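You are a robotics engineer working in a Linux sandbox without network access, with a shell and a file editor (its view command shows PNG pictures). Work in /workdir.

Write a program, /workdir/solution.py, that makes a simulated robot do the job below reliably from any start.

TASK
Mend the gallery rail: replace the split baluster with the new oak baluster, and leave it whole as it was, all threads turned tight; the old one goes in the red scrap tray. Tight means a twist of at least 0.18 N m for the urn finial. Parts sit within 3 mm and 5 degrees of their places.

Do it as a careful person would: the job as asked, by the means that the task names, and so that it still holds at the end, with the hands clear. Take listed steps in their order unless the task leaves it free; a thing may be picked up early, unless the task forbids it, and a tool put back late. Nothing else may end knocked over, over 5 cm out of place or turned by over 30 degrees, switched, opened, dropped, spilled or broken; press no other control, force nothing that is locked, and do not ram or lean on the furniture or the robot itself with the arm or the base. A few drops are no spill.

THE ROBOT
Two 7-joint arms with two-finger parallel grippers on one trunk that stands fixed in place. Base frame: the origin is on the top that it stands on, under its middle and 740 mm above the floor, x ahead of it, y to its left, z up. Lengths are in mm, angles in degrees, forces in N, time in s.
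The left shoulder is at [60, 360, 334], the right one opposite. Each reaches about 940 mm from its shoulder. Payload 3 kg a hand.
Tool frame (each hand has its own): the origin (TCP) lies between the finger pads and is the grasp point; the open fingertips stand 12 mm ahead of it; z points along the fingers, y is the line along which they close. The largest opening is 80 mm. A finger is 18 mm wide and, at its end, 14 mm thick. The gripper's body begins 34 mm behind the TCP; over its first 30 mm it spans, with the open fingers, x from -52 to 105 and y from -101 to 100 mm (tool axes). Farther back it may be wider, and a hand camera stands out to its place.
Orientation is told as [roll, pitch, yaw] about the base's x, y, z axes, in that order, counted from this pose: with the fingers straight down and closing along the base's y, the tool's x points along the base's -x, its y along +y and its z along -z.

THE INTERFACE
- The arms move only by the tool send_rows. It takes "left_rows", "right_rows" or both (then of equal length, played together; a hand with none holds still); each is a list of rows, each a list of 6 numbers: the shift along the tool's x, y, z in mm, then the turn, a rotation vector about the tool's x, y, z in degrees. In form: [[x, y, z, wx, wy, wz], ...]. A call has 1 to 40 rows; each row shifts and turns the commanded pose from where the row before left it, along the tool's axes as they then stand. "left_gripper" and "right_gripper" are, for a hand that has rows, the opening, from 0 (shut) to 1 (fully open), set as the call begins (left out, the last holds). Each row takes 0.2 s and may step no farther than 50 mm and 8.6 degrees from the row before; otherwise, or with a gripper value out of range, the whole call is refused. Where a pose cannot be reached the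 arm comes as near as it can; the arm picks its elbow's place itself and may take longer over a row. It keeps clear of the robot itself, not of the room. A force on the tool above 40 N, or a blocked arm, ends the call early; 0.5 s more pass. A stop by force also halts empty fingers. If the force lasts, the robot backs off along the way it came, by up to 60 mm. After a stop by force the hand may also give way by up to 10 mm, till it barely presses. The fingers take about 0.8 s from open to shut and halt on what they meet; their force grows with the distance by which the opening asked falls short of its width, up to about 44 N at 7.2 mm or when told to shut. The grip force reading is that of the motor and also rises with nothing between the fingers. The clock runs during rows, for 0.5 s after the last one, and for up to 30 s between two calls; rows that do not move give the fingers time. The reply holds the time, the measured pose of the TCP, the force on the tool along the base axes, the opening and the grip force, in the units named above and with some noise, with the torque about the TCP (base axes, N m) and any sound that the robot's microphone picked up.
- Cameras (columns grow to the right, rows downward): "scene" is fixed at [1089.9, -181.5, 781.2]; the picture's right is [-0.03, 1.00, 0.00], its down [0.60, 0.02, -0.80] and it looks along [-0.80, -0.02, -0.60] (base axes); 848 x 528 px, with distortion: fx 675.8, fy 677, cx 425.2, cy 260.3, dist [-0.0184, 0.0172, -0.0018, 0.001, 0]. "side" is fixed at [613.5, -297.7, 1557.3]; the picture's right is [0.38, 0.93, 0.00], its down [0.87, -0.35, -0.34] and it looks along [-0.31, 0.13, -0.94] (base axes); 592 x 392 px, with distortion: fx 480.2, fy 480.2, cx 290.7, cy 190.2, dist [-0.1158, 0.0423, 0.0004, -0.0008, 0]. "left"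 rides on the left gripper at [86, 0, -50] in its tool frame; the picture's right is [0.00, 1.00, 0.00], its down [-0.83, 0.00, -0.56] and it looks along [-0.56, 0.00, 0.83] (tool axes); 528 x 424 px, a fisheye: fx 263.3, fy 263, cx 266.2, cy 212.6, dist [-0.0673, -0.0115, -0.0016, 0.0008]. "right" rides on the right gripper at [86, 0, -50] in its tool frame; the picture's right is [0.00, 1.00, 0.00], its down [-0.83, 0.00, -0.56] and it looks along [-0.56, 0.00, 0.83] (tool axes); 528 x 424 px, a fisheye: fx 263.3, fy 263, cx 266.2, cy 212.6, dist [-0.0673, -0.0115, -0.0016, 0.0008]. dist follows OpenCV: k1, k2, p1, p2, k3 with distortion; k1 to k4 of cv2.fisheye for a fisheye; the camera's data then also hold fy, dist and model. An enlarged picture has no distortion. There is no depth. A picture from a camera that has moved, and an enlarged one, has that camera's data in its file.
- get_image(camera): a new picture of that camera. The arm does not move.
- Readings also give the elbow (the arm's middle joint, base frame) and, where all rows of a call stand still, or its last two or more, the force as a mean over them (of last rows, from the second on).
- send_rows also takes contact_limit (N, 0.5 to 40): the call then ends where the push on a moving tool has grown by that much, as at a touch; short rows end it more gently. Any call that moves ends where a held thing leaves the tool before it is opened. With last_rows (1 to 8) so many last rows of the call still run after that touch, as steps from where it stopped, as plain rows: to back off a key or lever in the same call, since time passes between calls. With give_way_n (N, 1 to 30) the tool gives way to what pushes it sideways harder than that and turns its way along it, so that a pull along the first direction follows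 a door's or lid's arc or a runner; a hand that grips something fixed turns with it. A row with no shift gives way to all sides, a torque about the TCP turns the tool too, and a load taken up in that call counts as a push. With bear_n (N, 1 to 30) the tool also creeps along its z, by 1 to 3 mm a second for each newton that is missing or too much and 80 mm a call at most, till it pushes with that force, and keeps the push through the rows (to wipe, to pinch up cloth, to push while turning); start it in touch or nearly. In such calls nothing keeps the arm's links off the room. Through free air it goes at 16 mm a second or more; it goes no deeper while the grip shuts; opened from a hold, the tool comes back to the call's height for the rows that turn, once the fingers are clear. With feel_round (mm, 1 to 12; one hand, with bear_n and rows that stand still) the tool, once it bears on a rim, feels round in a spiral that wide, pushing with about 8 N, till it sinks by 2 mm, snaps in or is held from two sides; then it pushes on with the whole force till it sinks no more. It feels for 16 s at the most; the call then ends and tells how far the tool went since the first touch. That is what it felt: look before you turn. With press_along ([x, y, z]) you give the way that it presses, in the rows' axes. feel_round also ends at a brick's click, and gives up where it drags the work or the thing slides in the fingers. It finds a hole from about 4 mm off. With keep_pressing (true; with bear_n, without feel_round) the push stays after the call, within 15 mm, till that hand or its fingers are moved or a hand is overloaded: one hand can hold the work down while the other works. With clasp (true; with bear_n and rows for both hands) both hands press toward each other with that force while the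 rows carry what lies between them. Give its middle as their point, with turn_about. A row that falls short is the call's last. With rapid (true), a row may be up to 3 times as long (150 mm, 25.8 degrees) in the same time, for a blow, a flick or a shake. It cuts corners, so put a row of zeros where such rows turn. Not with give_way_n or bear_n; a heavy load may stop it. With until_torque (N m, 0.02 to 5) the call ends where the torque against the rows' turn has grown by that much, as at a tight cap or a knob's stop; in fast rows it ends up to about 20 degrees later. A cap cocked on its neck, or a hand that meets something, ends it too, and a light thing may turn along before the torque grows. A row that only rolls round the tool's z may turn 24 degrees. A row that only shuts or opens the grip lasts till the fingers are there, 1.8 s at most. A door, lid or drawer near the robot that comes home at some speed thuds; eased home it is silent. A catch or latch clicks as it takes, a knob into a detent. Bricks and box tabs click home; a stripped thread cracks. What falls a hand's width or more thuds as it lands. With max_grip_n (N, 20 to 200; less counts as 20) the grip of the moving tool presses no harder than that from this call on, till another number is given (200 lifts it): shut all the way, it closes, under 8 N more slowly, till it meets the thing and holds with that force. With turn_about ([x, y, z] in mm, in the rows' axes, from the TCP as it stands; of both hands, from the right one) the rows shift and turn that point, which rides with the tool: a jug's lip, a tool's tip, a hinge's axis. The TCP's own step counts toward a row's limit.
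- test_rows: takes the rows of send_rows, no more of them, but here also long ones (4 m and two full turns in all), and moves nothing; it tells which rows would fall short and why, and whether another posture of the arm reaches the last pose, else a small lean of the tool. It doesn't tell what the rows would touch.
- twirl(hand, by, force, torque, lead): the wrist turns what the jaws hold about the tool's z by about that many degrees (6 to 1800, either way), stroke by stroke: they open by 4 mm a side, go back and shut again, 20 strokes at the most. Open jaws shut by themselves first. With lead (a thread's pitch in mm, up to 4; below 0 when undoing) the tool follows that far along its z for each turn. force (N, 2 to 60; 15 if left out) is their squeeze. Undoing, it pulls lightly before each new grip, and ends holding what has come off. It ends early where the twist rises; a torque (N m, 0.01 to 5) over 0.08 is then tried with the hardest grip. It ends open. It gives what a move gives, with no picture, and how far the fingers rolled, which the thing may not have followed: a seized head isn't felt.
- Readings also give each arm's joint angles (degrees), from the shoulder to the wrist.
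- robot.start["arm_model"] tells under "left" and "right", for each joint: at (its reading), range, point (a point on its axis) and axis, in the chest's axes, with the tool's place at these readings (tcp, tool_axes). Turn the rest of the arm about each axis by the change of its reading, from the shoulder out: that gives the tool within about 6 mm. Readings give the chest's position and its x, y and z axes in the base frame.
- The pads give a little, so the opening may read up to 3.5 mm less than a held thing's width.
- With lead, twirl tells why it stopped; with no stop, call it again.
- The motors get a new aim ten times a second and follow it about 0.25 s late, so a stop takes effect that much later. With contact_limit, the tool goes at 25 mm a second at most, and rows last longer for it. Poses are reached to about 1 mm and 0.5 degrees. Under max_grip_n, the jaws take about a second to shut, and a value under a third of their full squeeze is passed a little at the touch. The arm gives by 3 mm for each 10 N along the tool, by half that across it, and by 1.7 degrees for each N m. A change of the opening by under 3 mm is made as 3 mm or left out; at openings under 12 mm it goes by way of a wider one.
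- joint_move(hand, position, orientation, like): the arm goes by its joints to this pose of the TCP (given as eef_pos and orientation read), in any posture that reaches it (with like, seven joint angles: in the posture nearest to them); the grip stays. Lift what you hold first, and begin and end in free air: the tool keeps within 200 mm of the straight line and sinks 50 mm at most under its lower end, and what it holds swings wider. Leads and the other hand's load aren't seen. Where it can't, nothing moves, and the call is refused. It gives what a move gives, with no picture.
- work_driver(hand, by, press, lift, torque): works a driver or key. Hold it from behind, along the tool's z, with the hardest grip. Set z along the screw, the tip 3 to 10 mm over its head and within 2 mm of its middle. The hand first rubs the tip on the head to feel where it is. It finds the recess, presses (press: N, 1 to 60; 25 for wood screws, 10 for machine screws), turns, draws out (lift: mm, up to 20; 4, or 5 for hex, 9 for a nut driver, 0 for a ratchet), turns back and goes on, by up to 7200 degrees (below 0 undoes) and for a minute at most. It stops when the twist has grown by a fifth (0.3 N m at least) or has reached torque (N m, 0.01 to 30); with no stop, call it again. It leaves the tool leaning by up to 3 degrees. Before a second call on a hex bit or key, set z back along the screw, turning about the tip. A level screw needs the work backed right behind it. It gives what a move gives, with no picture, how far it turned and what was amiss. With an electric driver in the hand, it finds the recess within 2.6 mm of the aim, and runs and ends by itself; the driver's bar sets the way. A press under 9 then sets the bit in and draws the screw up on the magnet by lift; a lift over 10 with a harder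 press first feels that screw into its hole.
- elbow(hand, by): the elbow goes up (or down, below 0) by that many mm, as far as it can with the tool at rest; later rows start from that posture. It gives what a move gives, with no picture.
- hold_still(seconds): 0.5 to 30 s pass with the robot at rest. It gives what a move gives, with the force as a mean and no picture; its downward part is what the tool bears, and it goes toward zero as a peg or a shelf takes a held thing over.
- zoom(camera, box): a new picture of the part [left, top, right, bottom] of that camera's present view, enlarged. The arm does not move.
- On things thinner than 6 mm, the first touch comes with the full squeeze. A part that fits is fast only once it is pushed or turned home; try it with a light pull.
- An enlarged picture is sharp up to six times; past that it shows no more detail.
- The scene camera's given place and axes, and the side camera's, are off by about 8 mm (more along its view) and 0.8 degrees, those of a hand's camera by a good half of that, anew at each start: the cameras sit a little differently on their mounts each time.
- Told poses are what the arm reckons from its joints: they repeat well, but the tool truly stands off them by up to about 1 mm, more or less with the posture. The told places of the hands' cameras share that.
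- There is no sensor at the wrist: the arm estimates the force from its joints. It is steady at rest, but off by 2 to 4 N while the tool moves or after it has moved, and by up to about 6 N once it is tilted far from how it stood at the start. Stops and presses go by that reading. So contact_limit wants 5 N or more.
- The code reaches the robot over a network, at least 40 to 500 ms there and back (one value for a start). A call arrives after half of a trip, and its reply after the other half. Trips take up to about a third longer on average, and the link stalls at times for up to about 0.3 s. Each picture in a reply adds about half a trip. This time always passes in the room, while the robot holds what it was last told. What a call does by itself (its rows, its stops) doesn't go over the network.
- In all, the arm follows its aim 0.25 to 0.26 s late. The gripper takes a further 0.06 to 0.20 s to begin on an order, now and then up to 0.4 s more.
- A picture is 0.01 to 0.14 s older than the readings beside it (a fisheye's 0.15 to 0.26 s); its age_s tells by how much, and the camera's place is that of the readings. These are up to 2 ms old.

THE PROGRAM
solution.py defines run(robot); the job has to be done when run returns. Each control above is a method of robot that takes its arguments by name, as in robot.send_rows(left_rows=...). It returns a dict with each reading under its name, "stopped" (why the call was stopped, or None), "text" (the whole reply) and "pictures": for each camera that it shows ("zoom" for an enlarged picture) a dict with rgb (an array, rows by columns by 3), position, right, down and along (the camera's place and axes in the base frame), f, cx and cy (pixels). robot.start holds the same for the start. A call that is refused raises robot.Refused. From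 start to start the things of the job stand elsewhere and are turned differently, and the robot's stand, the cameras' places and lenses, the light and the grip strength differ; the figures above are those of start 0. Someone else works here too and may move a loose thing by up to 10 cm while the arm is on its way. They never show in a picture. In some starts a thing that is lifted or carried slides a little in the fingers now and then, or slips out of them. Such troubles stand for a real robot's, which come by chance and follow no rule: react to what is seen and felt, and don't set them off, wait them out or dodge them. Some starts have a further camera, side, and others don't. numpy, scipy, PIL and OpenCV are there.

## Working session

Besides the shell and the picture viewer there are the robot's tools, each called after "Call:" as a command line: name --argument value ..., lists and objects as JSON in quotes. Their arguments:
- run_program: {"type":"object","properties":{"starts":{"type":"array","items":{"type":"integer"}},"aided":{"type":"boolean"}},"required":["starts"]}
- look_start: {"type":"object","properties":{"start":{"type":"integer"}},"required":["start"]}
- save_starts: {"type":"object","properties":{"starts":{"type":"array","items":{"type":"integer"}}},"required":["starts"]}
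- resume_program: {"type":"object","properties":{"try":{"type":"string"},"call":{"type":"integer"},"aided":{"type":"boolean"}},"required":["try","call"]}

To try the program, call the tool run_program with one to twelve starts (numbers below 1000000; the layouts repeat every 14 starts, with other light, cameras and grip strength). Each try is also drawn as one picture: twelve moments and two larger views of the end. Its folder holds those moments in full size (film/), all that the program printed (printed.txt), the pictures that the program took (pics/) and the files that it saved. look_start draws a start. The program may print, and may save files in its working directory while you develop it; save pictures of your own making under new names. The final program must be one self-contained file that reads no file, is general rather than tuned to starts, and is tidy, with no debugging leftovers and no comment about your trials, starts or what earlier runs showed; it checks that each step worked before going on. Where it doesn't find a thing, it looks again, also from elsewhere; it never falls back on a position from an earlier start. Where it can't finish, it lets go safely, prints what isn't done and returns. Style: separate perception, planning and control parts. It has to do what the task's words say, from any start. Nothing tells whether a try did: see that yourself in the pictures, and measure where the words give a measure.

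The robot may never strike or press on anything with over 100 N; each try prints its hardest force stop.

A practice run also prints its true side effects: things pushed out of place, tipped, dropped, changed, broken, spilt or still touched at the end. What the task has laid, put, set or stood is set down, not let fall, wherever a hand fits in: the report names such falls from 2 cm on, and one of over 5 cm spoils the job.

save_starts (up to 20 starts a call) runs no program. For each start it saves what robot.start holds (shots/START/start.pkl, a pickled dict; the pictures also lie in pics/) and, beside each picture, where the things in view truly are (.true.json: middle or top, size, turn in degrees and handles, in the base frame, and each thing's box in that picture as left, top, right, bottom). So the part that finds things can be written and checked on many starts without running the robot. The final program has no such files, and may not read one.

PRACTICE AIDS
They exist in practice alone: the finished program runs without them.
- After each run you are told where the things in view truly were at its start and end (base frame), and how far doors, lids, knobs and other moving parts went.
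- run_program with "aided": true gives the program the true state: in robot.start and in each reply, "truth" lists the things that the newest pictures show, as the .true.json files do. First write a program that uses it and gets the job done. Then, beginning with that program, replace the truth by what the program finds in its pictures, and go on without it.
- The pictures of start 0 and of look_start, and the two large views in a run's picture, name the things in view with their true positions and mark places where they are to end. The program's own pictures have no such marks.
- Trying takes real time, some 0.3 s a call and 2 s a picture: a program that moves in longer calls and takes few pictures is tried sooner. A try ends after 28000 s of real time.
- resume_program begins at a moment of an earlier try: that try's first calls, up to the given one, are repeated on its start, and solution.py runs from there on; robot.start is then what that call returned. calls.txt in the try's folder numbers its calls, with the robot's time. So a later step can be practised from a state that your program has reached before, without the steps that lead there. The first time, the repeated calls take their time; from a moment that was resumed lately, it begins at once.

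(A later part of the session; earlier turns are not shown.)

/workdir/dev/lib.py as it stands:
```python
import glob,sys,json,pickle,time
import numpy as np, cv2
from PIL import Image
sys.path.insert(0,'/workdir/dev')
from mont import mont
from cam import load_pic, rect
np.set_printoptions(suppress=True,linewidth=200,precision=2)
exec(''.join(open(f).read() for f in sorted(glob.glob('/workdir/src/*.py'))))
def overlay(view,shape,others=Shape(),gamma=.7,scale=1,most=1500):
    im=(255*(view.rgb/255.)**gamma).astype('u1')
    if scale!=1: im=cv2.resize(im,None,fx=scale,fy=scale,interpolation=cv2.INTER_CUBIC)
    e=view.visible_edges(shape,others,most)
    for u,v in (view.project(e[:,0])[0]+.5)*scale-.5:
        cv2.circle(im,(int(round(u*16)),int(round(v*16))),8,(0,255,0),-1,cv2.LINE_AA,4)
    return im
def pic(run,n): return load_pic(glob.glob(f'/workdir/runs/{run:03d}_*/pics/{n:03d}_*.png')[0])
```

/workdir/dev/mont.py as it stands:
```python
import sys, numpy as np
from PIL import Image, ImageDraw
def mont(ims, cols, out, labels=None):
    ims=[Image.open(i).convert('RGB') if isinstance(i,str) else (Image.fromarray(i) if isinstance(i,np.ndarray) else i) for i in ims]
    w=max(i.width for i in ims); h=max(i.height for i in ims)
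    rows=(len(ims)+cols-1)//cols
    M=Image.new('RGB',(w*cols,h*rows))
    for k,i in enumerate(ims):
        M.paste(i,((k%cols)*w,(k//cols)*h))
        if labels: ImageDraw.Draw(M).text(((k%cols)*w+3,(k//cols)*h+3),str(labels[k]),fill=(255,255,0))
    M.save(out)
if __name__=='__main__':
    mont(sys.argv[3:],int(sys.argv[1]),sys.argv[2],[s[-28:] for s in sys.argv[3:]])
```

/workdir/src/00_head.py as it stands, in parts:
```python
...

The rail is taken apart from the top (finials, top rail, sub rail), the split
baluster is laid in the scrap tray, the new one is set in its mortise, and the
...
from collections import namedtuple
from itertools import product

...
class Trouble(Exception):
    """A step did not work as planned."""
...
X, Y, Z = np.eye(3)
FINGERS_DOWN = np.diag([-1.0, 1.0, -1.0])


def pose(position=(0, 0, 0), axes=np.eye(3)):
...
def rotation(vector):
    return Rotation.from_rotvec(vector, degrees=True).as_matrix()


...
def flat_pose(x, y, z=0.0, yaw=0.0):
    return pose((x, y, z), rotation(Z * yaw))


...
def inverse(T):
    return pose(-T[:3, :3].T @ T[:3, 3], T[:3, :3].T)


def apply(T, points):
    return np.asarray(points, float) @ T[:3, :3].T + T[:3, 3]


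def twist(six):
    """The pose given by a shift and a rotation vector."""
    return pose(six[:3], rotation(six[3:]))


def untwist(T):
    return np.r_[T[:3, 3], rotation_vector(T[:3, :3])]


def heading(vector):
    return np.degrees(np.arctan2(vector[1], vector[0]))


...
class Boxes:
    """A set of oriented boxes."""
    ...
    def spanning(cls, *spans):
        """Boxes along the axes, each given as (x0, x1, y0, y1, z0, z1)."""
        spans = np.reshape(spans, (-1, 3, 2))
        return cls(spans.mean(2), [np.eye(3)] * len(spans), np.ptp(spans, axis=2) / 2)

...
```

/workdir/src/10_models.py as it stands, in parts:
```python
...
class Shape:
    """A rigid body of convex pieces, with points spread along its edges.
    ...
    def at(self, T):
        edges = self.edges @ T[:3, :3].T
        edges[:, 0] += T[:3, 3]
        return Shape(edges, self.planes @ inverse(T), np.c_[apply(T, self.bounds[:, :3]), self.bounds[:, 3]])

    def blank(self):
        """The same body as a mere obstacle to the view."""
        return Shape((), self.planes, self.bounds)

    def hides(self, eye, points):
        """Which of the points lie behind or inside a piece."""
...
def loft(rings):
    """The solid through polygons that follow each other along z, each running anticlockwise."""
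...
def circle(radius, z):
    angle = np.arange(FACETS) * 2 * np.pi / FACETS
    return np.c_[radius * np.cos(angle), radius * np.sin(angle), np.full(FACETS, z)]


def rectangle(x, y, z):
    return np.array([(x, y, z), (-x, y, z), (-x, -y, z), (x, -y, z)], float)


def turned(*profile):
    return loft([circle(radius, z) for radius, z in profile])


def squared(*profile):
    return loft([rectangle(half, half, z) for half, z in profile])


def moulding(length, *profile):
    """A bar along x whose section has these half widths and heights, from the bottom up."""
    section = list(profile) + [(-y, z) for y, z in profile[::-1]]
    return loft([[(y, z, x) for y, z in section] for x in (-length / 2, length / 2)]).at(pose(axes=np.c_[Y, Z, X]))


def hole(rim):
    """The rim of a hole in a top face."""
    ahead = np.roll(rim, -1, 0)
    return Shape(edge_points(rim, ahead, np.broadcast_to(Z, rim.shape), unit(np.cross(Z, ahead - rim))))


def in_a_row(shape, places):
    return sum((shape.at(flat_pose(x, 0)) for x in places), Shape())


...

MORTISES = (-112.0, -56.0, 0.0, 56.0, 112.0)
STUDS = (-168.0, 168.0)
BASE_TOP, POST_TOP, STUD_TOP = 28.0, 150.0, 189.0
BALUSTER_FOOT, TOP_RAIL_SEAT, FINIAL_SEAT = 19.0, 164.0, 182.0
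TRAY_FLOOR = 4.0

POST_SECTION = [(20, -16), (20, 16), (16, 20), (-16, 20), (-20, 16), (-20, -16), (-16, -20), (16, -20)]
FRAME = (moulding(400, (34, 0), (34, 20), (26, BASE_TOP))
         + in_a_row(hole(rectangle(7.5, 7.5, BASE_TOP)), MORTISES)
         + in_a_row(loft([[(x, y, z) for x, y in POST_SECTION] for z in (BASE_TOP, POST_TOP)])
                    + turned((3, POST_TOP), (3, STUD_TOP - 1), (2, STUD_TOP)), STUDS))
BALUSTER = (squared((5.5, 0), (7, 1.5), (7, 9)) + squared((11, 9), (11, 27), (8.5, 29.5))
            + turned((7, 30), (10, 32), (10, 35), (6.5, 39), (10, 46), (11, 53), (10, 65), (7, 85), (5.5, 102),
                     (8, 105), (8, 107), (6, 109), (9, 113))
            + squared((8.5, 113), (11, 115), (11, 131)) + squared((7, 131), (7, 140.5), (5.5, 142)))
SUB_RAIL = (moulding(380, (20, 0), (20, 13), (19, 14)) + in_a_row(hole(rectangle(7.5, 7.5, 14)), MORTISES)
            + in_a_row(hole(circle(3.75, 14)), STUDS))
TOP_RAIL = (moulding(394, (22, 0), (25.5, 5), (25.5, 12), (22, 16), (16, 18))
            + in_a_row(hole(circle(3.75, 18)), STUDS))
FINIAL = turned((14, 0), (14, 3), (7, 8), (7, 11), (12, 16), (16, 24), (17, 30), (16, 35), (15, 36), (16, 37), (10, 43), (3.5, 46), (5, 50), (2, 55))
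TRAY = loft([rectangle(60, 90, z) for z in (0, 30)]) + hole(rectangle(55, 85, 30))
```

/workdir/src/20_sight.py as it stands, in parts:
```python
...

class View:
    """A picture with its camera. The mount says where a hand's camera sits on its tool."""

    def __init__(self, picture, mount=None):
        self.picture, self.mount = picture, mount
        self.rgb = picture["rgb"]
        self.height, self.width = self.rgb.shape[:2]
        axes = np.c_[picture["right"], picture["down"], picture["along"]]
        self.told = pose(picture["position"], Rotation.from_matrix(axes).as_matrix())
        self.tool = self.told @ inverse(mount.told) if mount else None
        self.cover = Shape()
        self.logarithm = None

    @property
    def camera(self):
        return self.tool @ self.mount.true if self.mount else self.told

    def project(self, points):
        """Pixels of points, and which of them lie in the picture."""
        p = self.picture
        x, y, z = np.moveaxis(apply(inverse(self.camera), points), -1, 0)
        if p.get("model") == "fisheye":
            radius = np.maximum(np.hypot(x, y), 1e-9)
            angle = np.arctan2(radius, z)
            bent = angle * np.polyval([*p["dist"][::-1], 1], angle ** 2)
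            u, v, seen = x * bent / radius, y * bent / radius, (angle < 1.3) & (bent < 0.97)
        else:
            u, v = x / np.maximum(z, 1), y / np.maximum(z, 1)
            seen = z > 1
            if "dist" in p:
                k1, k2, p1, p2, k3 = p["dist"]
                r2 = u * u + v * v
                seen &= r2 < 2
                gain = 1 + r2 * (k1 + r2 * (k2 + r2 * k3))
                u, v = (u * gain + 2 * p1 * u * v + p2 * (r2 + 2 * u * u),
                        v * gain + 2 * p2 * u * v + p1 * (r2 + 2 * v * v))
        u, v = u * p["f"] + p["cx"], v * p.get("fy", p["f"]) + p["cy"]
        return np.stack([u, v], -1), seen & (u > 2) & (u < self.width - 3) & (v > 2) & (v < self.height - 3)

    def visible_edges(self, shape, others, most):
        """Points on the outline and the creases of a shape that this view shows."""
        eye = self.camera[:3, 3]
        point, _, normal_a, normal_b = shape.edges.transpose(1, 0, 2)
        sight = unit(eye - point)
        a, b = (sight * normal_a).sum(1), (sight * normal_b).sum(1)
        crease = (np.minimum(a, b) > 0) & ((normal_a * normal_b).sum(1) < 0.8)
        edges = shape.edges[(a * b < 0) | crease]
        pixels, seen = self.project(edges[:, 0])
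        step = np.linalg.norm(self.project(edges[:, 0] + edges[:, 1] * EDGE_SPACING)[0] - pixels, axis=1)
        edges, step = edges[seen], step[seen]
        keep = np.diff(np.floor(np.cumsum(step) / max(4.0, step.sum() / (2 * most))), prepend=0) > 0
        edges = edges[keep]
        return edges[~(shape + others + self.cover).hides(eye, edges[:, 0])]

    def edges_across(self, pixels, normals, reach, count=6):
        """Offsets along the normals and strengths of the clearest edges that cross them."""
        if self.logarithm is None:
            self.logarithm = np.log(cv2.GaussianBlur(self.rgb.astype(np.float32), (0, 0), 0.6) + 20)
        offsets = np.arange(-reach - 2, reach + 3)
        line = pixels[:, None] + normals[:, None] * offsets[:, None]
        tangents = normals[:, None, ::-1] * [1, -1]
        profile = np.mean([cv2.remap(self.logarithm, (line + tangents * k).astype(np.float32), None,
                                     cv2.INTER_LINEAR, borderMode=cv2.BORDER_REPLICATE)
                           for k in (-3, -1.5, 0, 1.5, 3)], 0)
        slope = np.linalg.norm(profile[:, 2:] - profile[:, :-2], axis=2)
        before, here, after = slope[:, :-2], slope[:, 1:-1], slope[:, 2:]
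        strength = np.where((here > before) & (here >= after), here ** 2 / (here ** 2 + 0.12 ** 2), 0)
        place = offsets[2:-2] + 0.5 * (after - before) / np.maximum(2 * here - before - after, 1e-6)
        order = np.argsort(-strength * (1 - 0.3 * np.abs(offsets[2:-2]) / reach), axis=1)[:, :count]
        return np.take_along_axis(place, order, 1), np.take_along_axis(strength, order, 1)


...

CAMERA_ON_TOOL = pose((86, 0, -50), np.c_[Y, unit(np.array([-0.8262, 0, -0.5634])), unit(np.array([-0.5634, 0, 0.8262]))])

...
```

View /workdir/dev/view/a.png

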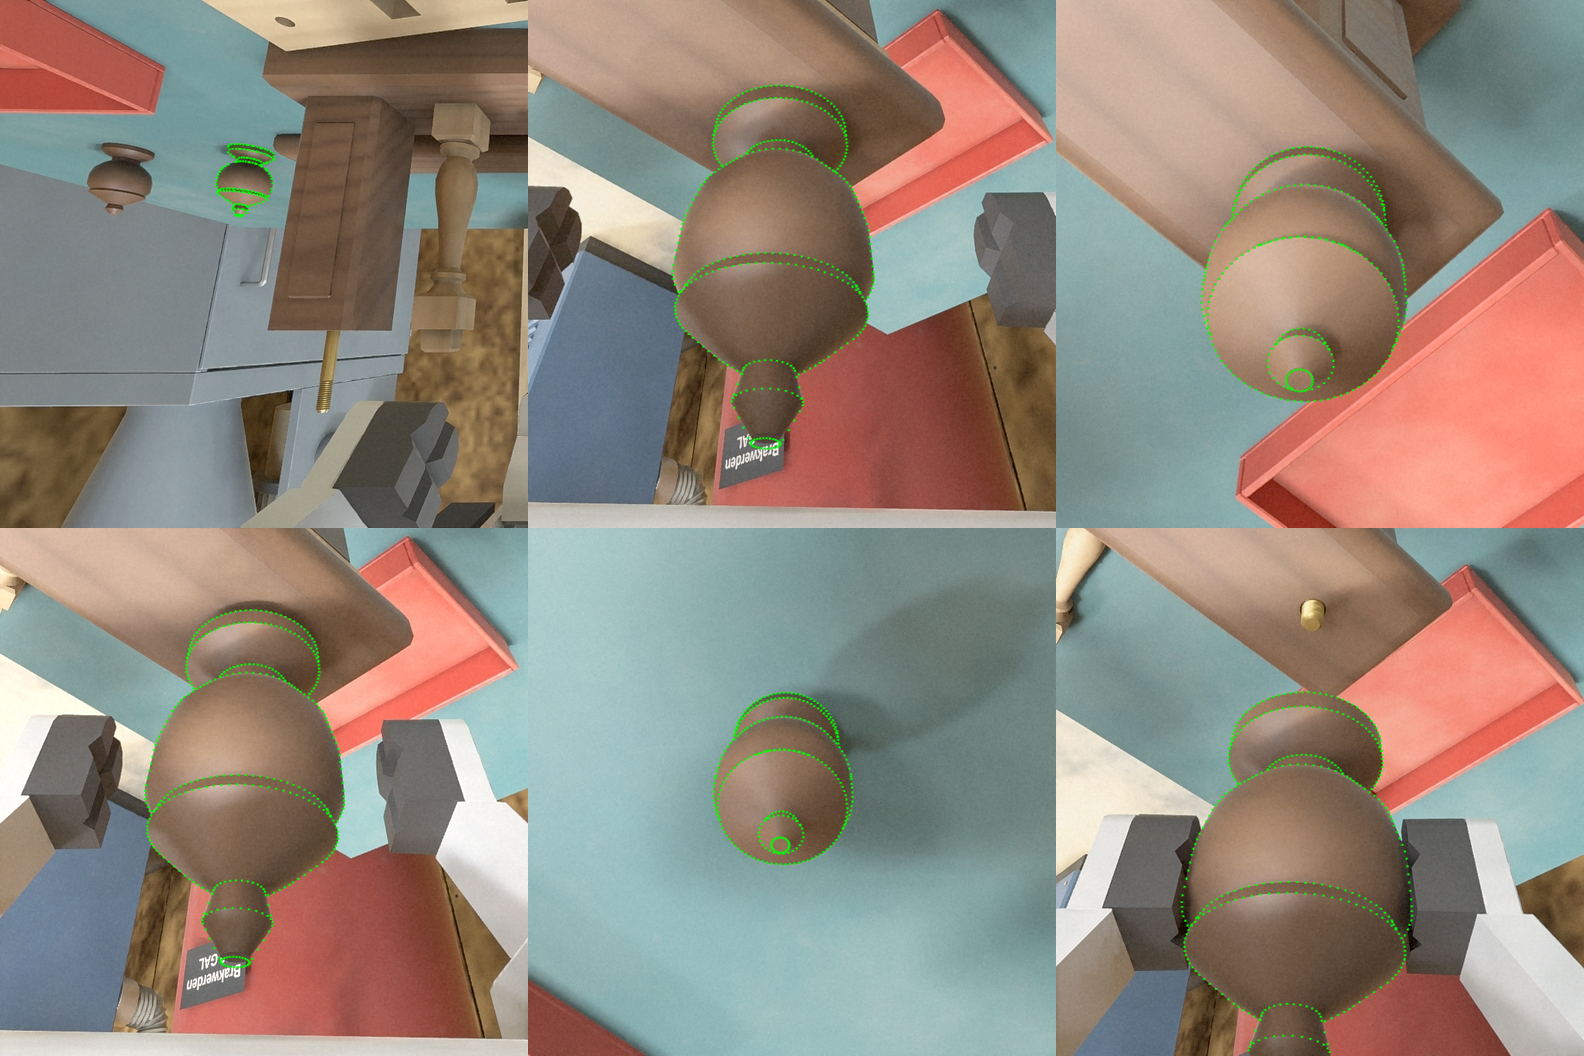

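```bash
cd /workdir && python3 - <<'E'
s=open('src/10_models.py').read()
i=s.index('MORTISES = (')
s=s[:i]+'''MORTISES = (-112.0, -56.0, 0.0, 56.0, 112.0)
STUDS = (-168.0, 168.0)
BASE_TOP, POST_TOP, STUD_TOP = 30.0, 150.0, 189.0
BALUSTER_SEAT, TOP_RAIL_SEAT, FINIAL_SEAT = 19.0, 164.0, 182.0
TRAY_FLOOR = 4.0

POST_SECTION = [(20, -17), (20, 17), (17, 20), (-17, 20), (-20, 17), (-20, -17), (-17, -20), (17, -20)]
FRAME = (moulding(400, (34, 0), (34, 26), (30, BASE_TOP))
         + in_a_row(hole(rectangle(7.3, 7.3, BASE_TOP)), MORTISES)
         + in_a_row(loft([[(x, y, z) for x, y in POST_SECTION] for z in (BASE_TOP, POST_TOP)])
                    + turned((2.8, POST_TOP), (2.8, STUD_TOP - 0.8), (1.85, STUD_TOP + 0.2)), STUDS))
BALUSTER = (squared((5.4, 0), (7, 1.6), (7, 11)) + squared((11, 11), (11, 29), (9, 31.4))
            + turned((7.5, 31.4), (10, 33), (10, 35.5), (5.8, 39.1), (9, 44.3), (10.6, 52), (10.2, 60), (7.8, 73),
                     (6, 87.5), (5, 101), (8.6, 102.6), (8.6, 105.1), (6, 106.5), (8.4, 113))
            + squared((9, 113), (11, 115), (11, 131)) + squared((7, 131), (7, 140.4), (5.4, 142)))
SUB_RAIL = (moulding(380, (20, 0), (20, 13.2), (19.2, 14)) + in_a_row(hole(rectangle(7.3, 7.3, 14)), MORTISES)
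            + in_a_row(hole(circle(3.4, 14)), STUDS))
TOP_RAIL = (moulding(394, (22, 0), (25.5, 5), (25.5, 12), (22, 16), (16, 18))
            + in_a_row(hole(circle(3.4, 18)), STUDS))
FINIAL = turned((14.55, 0), (14.55, 3.8), (7.5, 8.5), (7.8, 11.9), (11.6, 14.4), (15.4, 19.4), (16.95, 25.4),
                (16.95, 33.3), (14.5, 36.9), (15.3, 38.9), (3.8, 46.6), (5, 50.5), (2, 55))
TRAY = loft([rectangle(60, 90, z) for z in (0, 30)]) + hole(rectangle(55, 85, 30))
'''
open('src/10_models.py','w').write(s)
E
cd dev && cat > t6.py <<'E'
from lib import *
R={}
ims=[]
for s in range(28):
    d=pickle.load(open(f'/workdir/shots/{s}/start.pkl','rb'))
    for c,p in d['pictures'].items():
        v=View(p); T=json.load(open(f'/workdir/shots/{s}/pics/000_{c}.true.json'))['things']
        L=np.log(cv2.GaussianBlur(v.rgb.astype('f4'),(0,0),1)+8); a=L[...,0]-L[...,1]; b=L[...,1]-L[...,2]; l=L.mean(2)
        m=(a<-.2)&(abs(b)<.25)
        if m.sum()>5000: R.setdefault(('teal',c in HANDS),[]).append([np.median(a[m]),np.median(b[m]),np.median(l[m]),np.percentile(b[m],5),np.percentile(b[m],95)])
        for t in T:
            if 'box' not in t or 'centre' not in t: continue
            k={'molded top rail':'top','red scrap tray':'tray'}.get(t['name']) or ('oak' if t['name']=='oak baluster' and t['tilt']>80 else None)
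            if not k: continue
            u,w,u2,w2=np.clip(t['box'],0,None); A,B,Lm=a[w:w2,u:u2],b[w:w2,u:u2],l[w:w2,u:u2]; mm=A>(.5 if k=='tray' else .05)
            if mm.sum()>100: R.setdefault((k,c in HANDS),[]).append([np.median(A[mm]),np.median(B[mm]),np.median(Lm[mm]),np.percentile(A[mm],10),np.percentile(A[mm],90)])
for k in sorted(R): print(k,len(R[k]),'min',np.min(R[k],0),'med',np.median(R[k],0),'max',np.max(R[k],0))
mont([pickle.load(open(f'/workdir/shots/{s}/start.pkl','rb'))['pictures']['scene']['rgb'][::2,::2] for s in range(12,28)],4,'view/a.png',list(range(12,28)))
E
python3 t6.py
```

```text
('oak', False) 51 min [0.07 0.16 4.45 0.05 0.08] med [0.12 0.25 4.84 0.07 0.16] max [0.19 0.35 5.2  0.1  0.39]
('oak', True) 48 min [0.06 0.12 3.97 0.05 0.08] med [0.14 0.24 4.95 0.08 0.17] max [0.21 0.31 5.27 0.11 0.84]
('teal', False) 56 min [-0.38 -0.08  4.33 -0.22 -0.04] med [-0.31 -0.01  4.65 -0.04  0.03] max [-0.23  0.06  4.93  0.04  0.2 ]
('teal', True) 51 min [-0.4  -0.2   4.1  -0.25 -0.09] med [-0.3  -0.01  4.7  -0.19  0.02] max [-0.23  0.07  4.95  0.04  0.09]
('top', False) 56 min [0.14 0.09 3.97 0.07 0.18] med [0.19 0.19 4.35 0.12 0.26] max [0.31 0.34 4.67 0.2  0.36]
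('top', True) 21 min [ 0.07 -0.03  2.19  0.05  0.11] med [0.2  0.19 4.08 0.08 0.3 ] max [0.3  0.3  4.79 0.15 0.92]
('tray', False) 30 min [0.56 0.05 4.13 0.52 0.59] med [0.72 0.16 4.56 0.58 0.92] max [0.89 0.23 4.87 0.64 1.16]
('tray', True) 30 min [0.58 0.02 3.9  0.52 0.71] med [0.67 0.14 4.73 0.55 0.82] max [0.86 0.26 4.98 0.66 1.05]
```

View /workdir/dev/view/a.png

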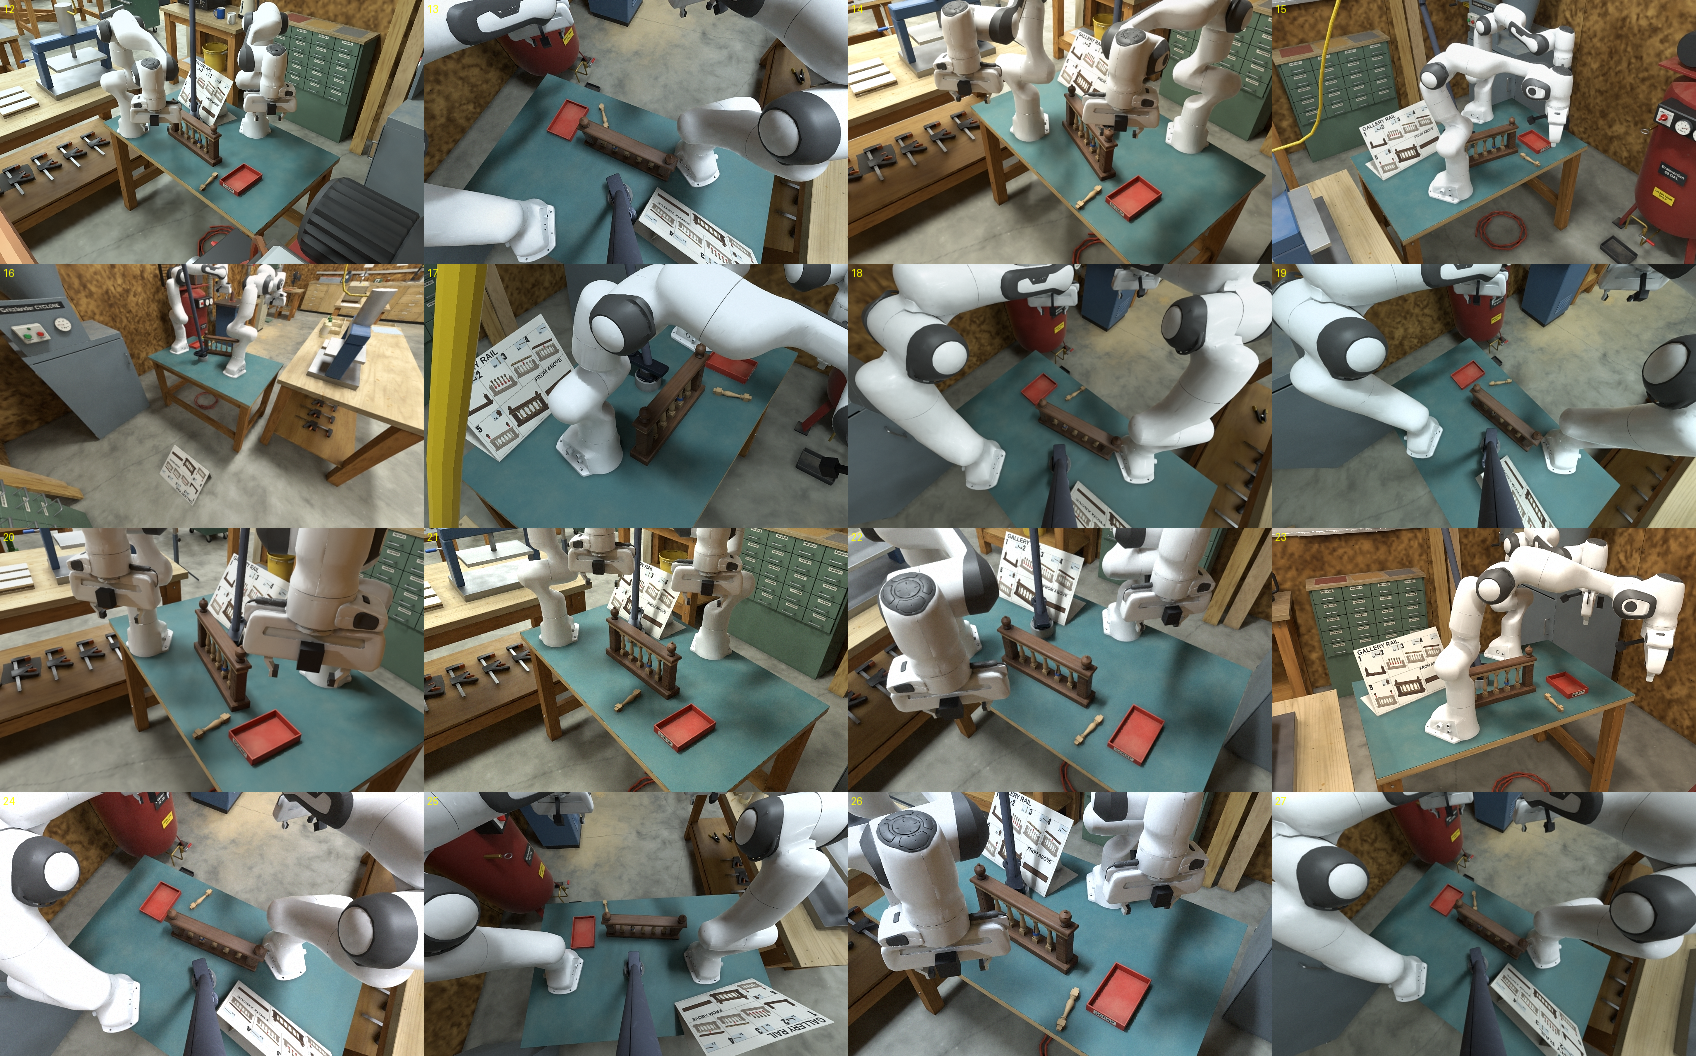

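```bash
cd /workdir && python3 - <<'E'
s=open('src/10_models.py').read()
i=s.index('TRAY = loft')
s=s[:i]+'''TRAY = loft([rectangle(90, 60, z) for z in (0, 30)]) + hole(rectangle(87, 57, 30))

# size: length, width and height as it rests on a top; lying: its pose there, centred and along x
Kind = namedtuple("Kind", "shape boxes colour size lying")
FRAME_KIND = Kind(FRAME, Boxes.spanning((-200, 200, -34, 34, 0, BASE_TOP),
                                        *[(x - 20, x + 20, -20, 20, BASE_TOP, POST_TOP) for x in STUDS],
                                        *[(x - 3, x + 3, -3, 3, POST_TOP, STUD_TOP) for x in STUDS]),
                  "wood", (400, 68, BASE_TOP), pose())
BALUSTER_KIND = Kind(BALUSTER, Boxes.spanning((-11, 11, -11, 11, 11, 131), (-7, 7, -7, 7, 0, 142)),
                     "wood", (138, 18, 22), pose((-71, 0, 11), rotation(Y * 90)))
SUB_RAIL_KIND = Kind(SUB_RAIL, Boxes.spanning((-190, 190, -20, 20, 0, 14)), "wood", (380, 40, 14), pose())
TOP_RAIL_KIND = Kind(TOP_RAIL, Boxes.spanning((-197, 197, -25.5, 25.5, 0, 18)), "wood", (394, 51, 18), pose())
FINIAL_KIND = Kind(FINIAL, Boxes.spanning((-17, 17, -17, 17, 0, 55)), "wood", (32, 32, 55), pose())
TRAY_KIND = Kind(TRAY, Boxes.spanning((-90, 90, -60, -55, 0, 30), (-90, 90, 55, 60, 0, 30),
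                                      (-90, -85, -60, 60, 0, 30), (85, 90, -60, 60, 0, 30)),
                 "red", (180, 120, 30), pose())


class Part:
    """A thing of the job. It lies loose, sits in its seat on the frame, or rides in a hand."""

    def __init__(self, name, kind, seat=None):
        self.name, self.kind, self.seat = name, kind, seat
        self.base, self.offset = None, None

    @property
    def pose(self):
        return self.offset if self.base is None else self.base.pose @ self.offset

    def put(self, offset, base=None):
        """Notes its pose: on the table, or relative to the frame or the hand that bears it."""
        self.base, self.offset = base, offset
        return self
'''
open('src/10_models.py','w').write(s)
s=open('src/20_sight.py').read()
i=s.index('CAMERA_ON_TOOL =')
s=s[:i].rstrip()+'\n'
s=s.replace('''class View:
    """A picture with its camera. The mount says where a hand's camera sits on its tool."""

    def __init__(self, picture, mount=None):
        self.picture, self.mount = picture, mount
        self.rgb = picture["rgb"]
        self.height, self.width = self.rgb.shape[:2]
        axes = np.c_[picture["right"], picture["down"], picture["along"]]
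        self.told = pose(picture["position"], Rotation.from_matrix(axes).as_matrix())
        self.tool = self.told @ inverse(mount.told) if mount else None
        self.cover = Shape()
        self.logarithm = None

    @property
    def camera(self):
        return self.tool @ self.mount.true if self.mount else self.told
''','''CAMERA_ON_TOOL = pose((86, 0, -50), rotation(Y * -34.29) @ np.c_[Y, -X, Z])


class Mount:
    """Where a hand's camera truly sits on its tool."""

    def __init__(self):
        self.pose = CAMERA_ON_TOOL


class View:
    """A picture of a hand's camera. The cover is the part of the hand that blocks the view."""

    def __init__(self, picture, mount, cover=Shape()):
        self.picture, self.mount = picture, mount
        self.rgb = picture["rgb"]
        self.height, self.width = self.rgb.shape[:2]
        axes = Rotation.from_matrix(np.c_[picture["right"], picture["down"], picture["along"]]).as_matrix()
        self.tool = pose(picture["position"], axes) @ inverse(CAMERA_ON_TOOL)
        self.cover = cover

    @property
    def camera(self):
        return self.tool @ self.mount.pose

    @cached_property
    def logarithm(self):
        return np.log(cv2.GaussianBlur(self.rgb.astype(np.float32), (0, 0), 0.6) + 20)

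    @cached_property
    def colours(self):
        red, green, blue = np.moveaxis(np.log(cv2.GaussianBlur(self.rgb.astype(np.float32), (0, 0), 1) + 8), 2, 0)
        warmth, yellowness = red - green, green - blue
        return {"table": (warmth < -0.15) & (np.abs(yellowness) < 0.13),
                "wood": (warmth > 0.03) & (warmth < 0.45) & (yellowness > 0.05),
                "red": warmth > 0.45,
                "blue": (warmth < -0.15) & (yellowness < -0.35)}

    def colours_at(self, points, others=Shape()):
        """Which of the points this view shows, and which of them show each colour."""
        pixels, seen = self.project(points)
        seen[seen] = ~(self.cover.at(self.tool) + others).hides(self.camera[:3, 3], points[seen])
        u, v = np.moveaxis(np.rint(pixels * seen[..., None]).astype(int), -1, 0)
        return seen, {name: mask[v, u] & seen for name, mask in self.colours.items()}
''')
a=s.index('            u, v = x / np.maximum(z, 1), y / np.maximum(z, 1)\n'); b=s.index('        u, v = u * p["f"]')
s=s[:a]+'            u, v, seen = x / np.maximum(z, 1), y / np.maximum(z, 1), z > 1\n'+s[b:]
s=s.replace('(shape + others + self.cover).hides','(shape.blank() + others + self.cover.at(self.tool)).hides')
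s=s.replace('''        if self.logarithm is None:
            self.logarithm = np.log(cv2.GaussianBlur(self.rgb.astype(np.float32), (0, 0), 0.6) + 20)
''','')
s+='''

def zoom_boxes(view, shape, others, margin, largest=190):
    """Square parts of the picture that together show the shape."""
    points = view.visible_edges(shape, others, 600)[:, 0]
    if len(points) < 8:
        return []
    pixels = view.project(points)[0]
    pad = margin * view.picture["f"] / np.linalg.norm(points - view.camera[:3, 3], axis=1).min() + 4
    long = pixels[:, np.argmax(np.ptp(pixels, axis=0))]
    count = min(int(np.ptp(long) / largest) + 1, 3)
    groups = ((long - long.min()) / (np.ptp(long) + 1) * count).astype(int)
    boxes = []
    for group in np.unique(groups):
        low, high = pixels[groups == group].min(0), pixels[groups == group].max(0)
        side = int(np.clip((high - low).max() + 2 * pad, 70, 300))
        left, top = np.clip((low + high - side) / 2, 0, [view.width - side, view.height - side]).astype(int).tolist()
        boxes.append([left, top, left + side, top + side])
    return boxes


def solve_mount(sightings):
    """The camera's place on the tool and the frame's pose, from fits of the frame made from several tool poses.

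    Each sighting is the tool's pose, the mount that the fit assumed, and the fit.
    """
    arm_error = np.diag(np.array([0.4] * 3 + [0.06] * 3) ** 2)
    first = sightings[0][2].pose
    frame = flat_pose(*first[:2, 3], 0, heading(first[:3, 0]))
    whiteners = [np.linalg.inv(np.linalg.cholesky(np.linalg.inv(fit.information + 1e-3 * np.eye(6)) + arm_error))
                 for _, _, fit in sightings]

    def residuals(x):
        mount, found = CAMERA_ON_TOOL @ twist(x[:6]), frame @ twist(x[6:])
        misses = [whitener @ untwist(inverse(fit.pose) @ tool @ assumed @ inverse(tool @ mount) @ found)
                  for (tool, assumed, fit), whitener in zip(sightings, whiteners)]
        return np.r_[np.ravel(misses), x[:3] / 5, x[3:6] / 0.6, x[8] / 0.4, x[9:11] / 0.05]

    result = least_squares(residuals, np.zeros(12), loss="soft_l1", f_scale=2)
    misfit = np.sqrt(np.mean(result.fun[:6 * len(sightings)].reshape(-1, 6) ** 2, axis=1))
    return CAMERA_ON_TOOL @ twist(result.x[:6]), frame @ twist(result.x[6:]), misfit


# =============================================================================
# Perception: the table from above, and where things lie on it
# =============================================================================

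CELL = 5.0
GRID = np.stack(np.meshgrid(np.arange(-500, 950, CELL), np.arange(-800, 800, CELL), [0.0], indexing="ij"), -1)[:, :, 0]


def on_grid(layer, points):
    index = np.rint((np.asarray(points)[..., :2] - GRID[0, 0, :2]) / CELL).astype(int)
    index = np.clip(index, 0, np.array(layer.shape) - 1)
    return layer[index[..., 0], index[..., 1]]


def room_inside(mask):
    return (ndimage.distance_transform_edt(mask) - ndimage.distance_transform_edt(~mask)) * CELL


class Table:
    """Where the table top is, and where it has been seen bare."""

    def __init__(self):
        self.bare = np.zeros(GRID.shape[:2], bool)
        self.inside = np.full(self.bare.shape, -1000.0)

    def map(self, views):
        bare = ndimage.binary_opening(np.any([view.colours_at(GRID)[1]["table"] for view in views], 0), iterations=2)
        labels, count = ndimage.label(bare)
        if not count:
            raise Trouble("the table is not in sight")
        self.bare = labels == np.argmax(np.bincount(labels.ravel())[1:]) + 1
        outline = cv2.convexHull(np.argwhere(self.bare)[:, ::-1].astype(np.int32))
        self.inside = room_inside(cv2.fillConvexPoly(np.zeros(bare.shape, np.uint8), outline, 1) > 0)

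    def depth(self, points):
        """How far points lie inside the table's edge."""
        return on_grid(self.inside, points)


def colour_layers(views, colour, height, others):
    """For a level above the table: how much it looks like a thing of that colour, and how much like the table."""
    shown, thing, table = np.zeros((3,) + GRID.shape[:2], np.float32)
    for view in views:
        seen, colours = view.colours_at(GRID + Z * height, others)
        shown += seen
        thing += colours[colour]
        table += colours["table"]
    shown = np.maximum(shown, 1)
    return (thing - table) / shown, (np.minimum(2 * table, shown) - thing) / shown


def outline_candidates(views, colour, slabs, allowed, others=Shape(), count=4):
    """Flat poses at which slabs (length, width, height) of that colour show against the table, the best first."""
    layers = [colour_layers(views, colour, height, others) for _, _, height in slabs]
    yaws = np.arange(0, 180, 180 if slabs[0][0] == slabs[0][1] else 4)
    scores = np.zeros((len(yaws),) + allowed.shape, np.float32)
    for (length, width, _), (thing, table) in zip(slabs, layers):
        span = np.arange(-int(length / CELL / 2) - 12, int(length / CELL / 2) + 13) * CELL
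        x, y = np.meshgrid(span, span, indexing="ij")
        for score, yaw in zip(scores, np.radians(yaws)):
            beyond = np.maximum(np.abs(x * np.cos(yaw) + y * np.sin(yaw)) - length / 2,
                                np.abs(y * np.cos(yaw) - x * np.sin(yaw)) - width / 2)
            for layer, kernel in ((thing, np.clip(0.5 - beyond / CELL, 0, 1)), (table, (beyond > 4) & (beyond < 20))):
                score += cv2.filter2D(layer, -1, (kernel / kernel.sum()).astype(np.float32)) / len(slabs)
    best, found = np.where(allowed, scores.max(0), -1), []
    while len(found) < count and best.max() > 0.4:
        cell = np.unravel_index(np.argmax(best), best.shape)
        found.append(flat_pose(*GRID[cell], yaws[np.argmax(scores[:, cell[0], cell[1]])]))
        best[np.linalg.norm(GRID - GRID[cell], axis=-1) < 30] = -1
    return found


def share_of_colour(views, points, colour, others):
    """The share of these points that the views show in that colour, and how many they show at all."""
    looks = [view.colours_at(points, others) for view in views]
    shown = sum(seen.sum() for seen, _ in looks)
    return sum(colours[colour].sum() for _, colours in looks) / max(shown, 1), shown
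'''
open('src/20_sight.py','w').write(s)
s=open('src/00_head.py').read()
s=s.replace('from itertools import product','from copy import copy\nfrom functools import cached_property\nfrom itertools import product')
open('src/00_head.py','w').write(s)
E
cat > src/25_scene.py <<'E'


# =============================================================================
# Perception: what is known of the scene
# =============================================================================

CLUTTER_HEIGHT = 280.0


class Scene:
    """The parts of the job, the table, and whatever else stands on it."""

    def __init__(self):
        self.table = Table()
        self.clutter = Boxes.spanning((-500, 950, -800, 800, 0, CLUTTER_HEIGHT))
        self.frame = Part("gallery base", FRAME_KIND)
        self.balusters = [Part("baluster", BALUSTER_KIND, flat_pose(x, 0, BALUSTER_SEAT)) for x in MORTISES]
        self.sub_rail = Part("sub rail", SUB_RAIL_KIND, flat_pose(0, 0, POST_TOP))
        self.top_rail = Part("top rail", TOP_RAIL_KIND, flat_pose(0, 0, TOP_RAIL_SEAT))
        self.finials = [Part("finial", FINIAL_KIND, flat_pose(x, 0, FINIAL_SEAT)) for x in STUDS]
        self.new = Part("new baluster", BALUSTER_KIND)
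        self.tray = Part("scrap tray", TRAY_KIND)
        self.split = None
        self.parts = [self.frame, *self.balusters, self.sub_rail, self.top_rail, *self.finials, self.new, self.tray]
        for part in self.parts:
            if part.seat is not None:
                part.put(part.seat, self.frame)

    def seated(self):
        return [part for part in self.parts if part.base is self.frame]

    def loose(self):
        return [part for part in self.parts if part.base is None and part.offset is not None]

    def standing(self, skip=()):
        """The parts with a known place, apart from those in a hand."""
        seated = self.seated() if self.frame.offset is not None else []
        return [part for part in self.loose() + seated if part not in skip]

    def assembly(self):
        """The frame with all that sits in it, as one shape."""
        return sum((part.kind.shape.at(part.offset) for part in self.seated()), FRAME)

    def screens(self, skip=()):
        """The parts as obstacles to the view. The tray is open, so it hides nothing."""
        return sum((part.kind.shape.blank().at(part.pose) for part in self.standing(skip) if part is not self.tray),
                   Shape())

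    def boxes(self, skip=()):
        return sum((part.kind.boxes.at(part.pose) for part in self.standing(skip)), Boxes())

    def obstacles(self, skip=()):
        return self.boxes(skip) + self.clutter

    def footprint(self, parts):
        """Distance of each grid cell from these parts, seen from above."""
        mask = np.zeros(GRID.shape[:2], np.uint8)
        for part in parts:
            boxes = part.kind.boxes.at(part.pose)
            corners = boxes.centre[:, None] + (boxes.half[:, None] * CORNERS) @ boxes.axes.transpose(0, 2, 1)
            cells = np.rint((corners.reshape(-1, 3) - GRID[0, 0])[:, 1::-1] / CELL).astype(np.int32)
            cv2.fillConvexPoly(mask, cv2.convexHull(cells), 1)
        return ndimage.distance_transform_edt(mask == 0) * CELL if mask.any() else np.full(mask.shape, 1000.0)

    def mark_clutter(self, feet):
        """Takes every patch of the table that is neither bare nor explained for a tall obstacle."""
        table = self.table
        near_parts = self.footprint(self.standing())
        near_robot = np.min([np.linalg.norm(GRID - foot, axis=-1) for foot in feet], 0) < 150
        near_robot |= np.linalg.norm(GRID, axis=-1) < 100
        unknown = ~table.bare & (table.inside > 10) & (near_parts > 70) & ~near_robot
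        unknown = ndimage.binary_opening(unknown, iterations=3)
        table.bare |= (near_parts < 30) & (table.inside > 0) & ~near_robot
        spans = []
        for column in range(0, unknown.shape[1] - 10, 10):
            for rows, in ndimage.find_objects(ndimage.label(unknown[:, column:column + 10].any(1))[0]):
                columns = column + np.flatnonzero(unknown[rows, column:column + 10].any(0))
                low, high = GRID[rows.start, columns[0]], GRID[rows.stop - 1, columns[-1]]
                spans.append((low[0], high[0], low[1], high[1], 0, CLUTTER_HEIGHT))
        self.clutter = Boxes.spanning(*spans)

    def nearest_work(self, foot):
        """The end of the gallery that lies nearest to an arm's foot."""
        if self.frame.offset is None:
            return X * 250
        ends = apply(self.frame.pose, [X * x for x in STUDS])
        return ends[np.argmin(np.linalg.norm(ends - foot, axis=1))]

    def within_room(self, points):
        """Not negative where a hand is over the table or high in front of the robot."""
        x, y, z = points.T
        high = np.minimum.reduce([z - 350, x + 50, 720 - x, 520 - np.abs(y)])
        return np.maximum(self.table.depth(points) + 100, high)
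E
python3 - <<'E'
s=open('/workdir/src/00_head.py').read()
s=s.replace('FINGERS_DOWN = np.diag([-1.0, 1.0, -1.0])\n','FINGERS_DOWN = np.diag([-1.0, 1.0, -1.0])\nCORNERS = np.array(list(product((-1, 1), repeat=3)))\n')
open('/workdir/src/00_head.py','w').write(s)
E
cd dev; python3 -c "
from lib import *
print(CAMERA_ON_TOOL)"; grep -h -B1 -A12 "twirl" ../runs/004_start7/printed.txt | cut -c1-600 | head -40; cat ../runs/00[34]_start7/printed.txt | grep ">>" | cut -c1-300 | sort | uniq -c | sort -rn | head -20
```

```text
[[  0.    -0.83  -0.56  86.  ]
 [  1.     0.     0.     0.  ]
 [  0.    -0.56   0.83 -50.  ]
 [  0.     0.     0.     1.  ]]
['stopped', 'text', 'time_s', 'left_eef_pos', 'left_orientation', 'left_contact_force', 'left_mean force', 'left_moment', 'left_gripper_width', 'left_grip_force', 'left_joint angles', 'left_elbow', 'right_eef_pos', 'right_orientation', 'right_contact_force', 'right_mean force', 'right_moment', 'right_gripper_width', 'right_grip_force', 'right_joint angles', 'right_elbow', 'chest position', 'chest axes', 'fingers rolled', 'strokes', 'truth', 'pictures', 'arm_model']
#1 twirl {'hand': 'left', 'by': -720, 'lead': -1.0, 'force': 30, 'torque': 0.6} [4.4s] [] STOP it has come off its thread and is still held
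    t 218.3 p [372.1, 180.1, 225.6] o [0.1, 0.3, 111.4] F [0.6, 0.6, 0.2] M [-0.08, 0.09, -0.1] w 33.5 28.6 q [-18.1, -35.2, 51.5, 158.5, 35.9, 51.0, 114.6]
    >> fingers rolled: -110.0 | strokes: 2 | stopped: it has come off its thread and is still held
   TRUTH [('gallery b', [258.0, 57.0, 95.0], 47.0, 0), ('oak balus', [181.0, -25.0, 90.0], 47.0, 0), ('oak balus', [219.0, 16.0, 90.0], 47.0, 0), ('oak balus', [258.0, 57.0, 90.0], 47.0, 0), ('oak balus', [451.0, 34.0, 11.0], 58.0, 90), ('oak balus', [334.0, 139.0, 90.0], 47.0, 0), ('mortised ', [258.0, 57.0, 157.0], 47.0, 0), ('molded to', [258.0, 57.0, 173.0], 47.0, 0), ('urn finia', [143.0, -66.0, 209.0], 47.0, 0), ('urn finia', [372.0, 180.0, 220.0], 157.0, 1), ('split bal', [296.0, 98.0, 90.0], 47.0, 0), ('red scrap', [559.0, 247.0, 15.0], 45.0, 0)]
#2 zoom {'camera': 'left', 'box': [170, 200, 360, 400]} [0.7s] ['zoom']  
    >> 1.90 times; it has an f, cx and cy of its own
#3 send_rows {} [1.5s] []  
    t 222.4 p [372.2, 180.2, 266.5] o [-0.1, 0.1, 0.4] F [1.4, 0.9, -0.4] M [-0.09, 0.14, -0.1] w 33.5 29.0 q [3.3, -31.6, 27.2, 157.0, 17.6, 53.0, 16.6]
    >> left joints allow a turn about the tool's z of: [290.0, -130.0]
#4 zoom {'camera': 'left', 'box': [190, 170, 340, 370]} [0.8s] ['zoom']  
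    >> 2.20 times; it has an f, cx and cy of its own
   TRUTH [('gallery b', [258.0, 57.0, 95.0], 47.0, 0), ('oak balus', [181.0, -25.0, 90.0], 47.0, 0), ('oak balus', [219.0, 16.0, 90.0], 47.0, 0), ('oak balus', [258.0, 57.0, 90.0], 47.0, 0), ('oak balus', [451.0, 34.0, 11.0], 58.0, 90), ('oak balus', [334.0, 139.0, 90.0], 47.0, 0), ('mortised ', [258.0, 57.0, 157.0], 47.0, 0), ('molded to', [258.0, 57.0, 173.0], 47.0, 0), ('urn finia', [143.0, -66.0, 209.0], 47.0, 0), ('urn finia', [372.0, 180.0, 261.0], 46.0, 0), ('split bal', [296.0, 98.0, 90.0], 47.0, 0), ('red scrap', [559.0, 247.0, 15.0], 45.0, 0)]
#5 send_rows {} [1.0s] []  
--
    >> left joints allow a turn about the tool's z of: [240.0, -80.0]
#16 twirl {'hand': 'left', 'by': -1800, 'lead': -1.0, 'force': 30, 'torque': 0.6} [32.5s] []  
    t 306.1 p [143.0, -66.1, 215.8] o [-0.2, -0.1, 17.6] F [-0.6, 3.5, 0.5] M [-0.31, -0.07, -0.09] w 51.9 0.1 q [24.8, -15.4, 55.4, 147.6, 18.7, 42.6, 82.9]
    >> fingers rolled: -780.0 | strokes: 5
   TRUTH [('gallery b', [257.0, 57.0, 95.0], 47.0, 0), ('oak balus', [181.0, -25.0, 90.0], 47.0, 0), ('oak balus', [219.0, 16.0, 90.0], 47.0, 0), ('oak balus', [257.0, 57.0, 90.0], 47.0, 0), ('oak balus', [451.0, 34.0, 11.0], 58.0, 90), ('oak balus', [334.0, 139.0, 90.0], 47.0, 0), ('mortised ', [257.0, 57.0, 157.0], 47.0, 0), ('molded to', [257.0, 57.0, 173.0], 47.0, 0), ('urn finia', [143.0, -66.0, 212.0], 108.0, 0), ('urn finia', [400.0, 400.0, 28.0], 45.0, 0), ('split bal', [295.0, 98.0, 90.0], 47.0, 0), ('leaflet', [-208.0, 29.0, 133.0], 47.0, 0)]
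#17 twirl {'hand': 'left', 'by': -1200, 'lead': -1.0, 'force': 30, 'torque': 0.6} [30.7s] []  
    t 369.0 p [143.3, -65.8, 217.4] o [0.7, -0.6, 48.6] F [0.6, 0.9, -0.7] M [-0.03, 0.12, 0.16] w 51.9 0.0 q [26.3, -14.5, 53.6, 146.9, 16.8, 43.9, 115.1]
    >> fingers rolled: -750.0 | strokes: 5
   TRUTH [('gallery b', [257.0, 57.0, 95.0], 47.0, 0), ('oak balus', [181.0, -25.0, 90.0], 47.0, 0), ('oak balus', [219.0, 16.0, 90.0], 47.0, 0), ('oak balus', [257.0, 57.0, 90.0], 47.0, 0), ('oak balus', [451.0, 34.0, 11.0], 58.0, 90), ('oak balus', [334.0, 139.0, 90.0], 47.0, 0), ('mortised ', [257.0, 57.0, 157.0], 47.0, 0), ('molded to', [257.0, 57.0, 173.0], 47.0, 0), ('urn finia', [143.0, -66.0, 214.0], 139.0, 0), ('urn finia', [400.0, 400.0, 28.0], 45.0, 0), ('split bal', [295.0, 98.0, 90.0], 47.0, 0), ('leaflet', [-208.0, 29.0, 133.0], 47.0, 0)]
#18 get_image {'camera': 'scene'} [1.0s] ['scene']  
    >> taken
   TRUTH [('gallery b', [257.0, 57.0, 95.0], 47.0, 0), ('oak balus', [181.0, -25.0, 90.0], 47.0, 0), ('oak balus', [219.0, 16.0, 90.0], 47.0, 0), ('oak balus', [257.0, 57.0, 90.0], 47.0, 0), ('oak balus', [451.0, 34.0, 11.0], 58.0, 90), ('oak balus', [334.0, 139.0, 90.0], 47.0, 0), ('mortised ', [257.0, 57.0, 157.0], 47.0, 0), ('molded to', [257.0, 57.0, 173.0], 47.0, 0), ('urn finia', [143.0, -66.0, 214.0], 139.0, 0), ('urn finia', [400.0, 400.0, 28.0], 45.0, 0), ('split bal', [295.0, 98.0, 90.0], 47.0, 0), ('leaflet', [-208.0, 29.0, 133.0], 47.0, 0)]
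      6     >> 1.90 times; it has an f, cx and cy of its own
      5     >> left joints allow a turn about the tool's z of: [290.0, -130.0]
      3     >> taken
      3     >> left joints allow a turn about the tool's z of: [250.0, -170.0]
      3     >> fingers rolled: -720.0 | strokes: 6
      2     >> left joints allow a turn about the tool's z of: [280.0, -130.0]
      1     >> left joints allow a turn about the tool's z of: [310.0, -110.0]
      1     >> left joints allow a turn about the tool's z of: [260.0, -180.0]
      1     >> left joints allow a turn about the tool's z of: [250.0, -180.0]
      1     >> left joints allow a turn about the tool's z of: [250.0, -170.0] | stopped in row 10 (left hand): the force on the tool changed by as much as was asked; the commanded pose now lies on the row's line, as far along as the tool got
      1     >> left joints allow a turn about the tool's z of: [240.0, -90.0]
      1     >> left joints allow a turn about the tool's z of: [240.0, -80.0]
      1     >> fingers rolled: -780.0 | strokes: 5
      1     >> fingers rolled: -750.0 | strokes: 5
      1     >> fingers rolled: -110.0 | strokes: 2 | stopped: it has come off its thread and is still held
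      1     >> 3.80 times; it has an f, cx and cy of its own
      1     >> 2.81 times; it has an f, cx and cy of its own
      1     >> 2.20 times; it has an f, cx and cy of its own
```

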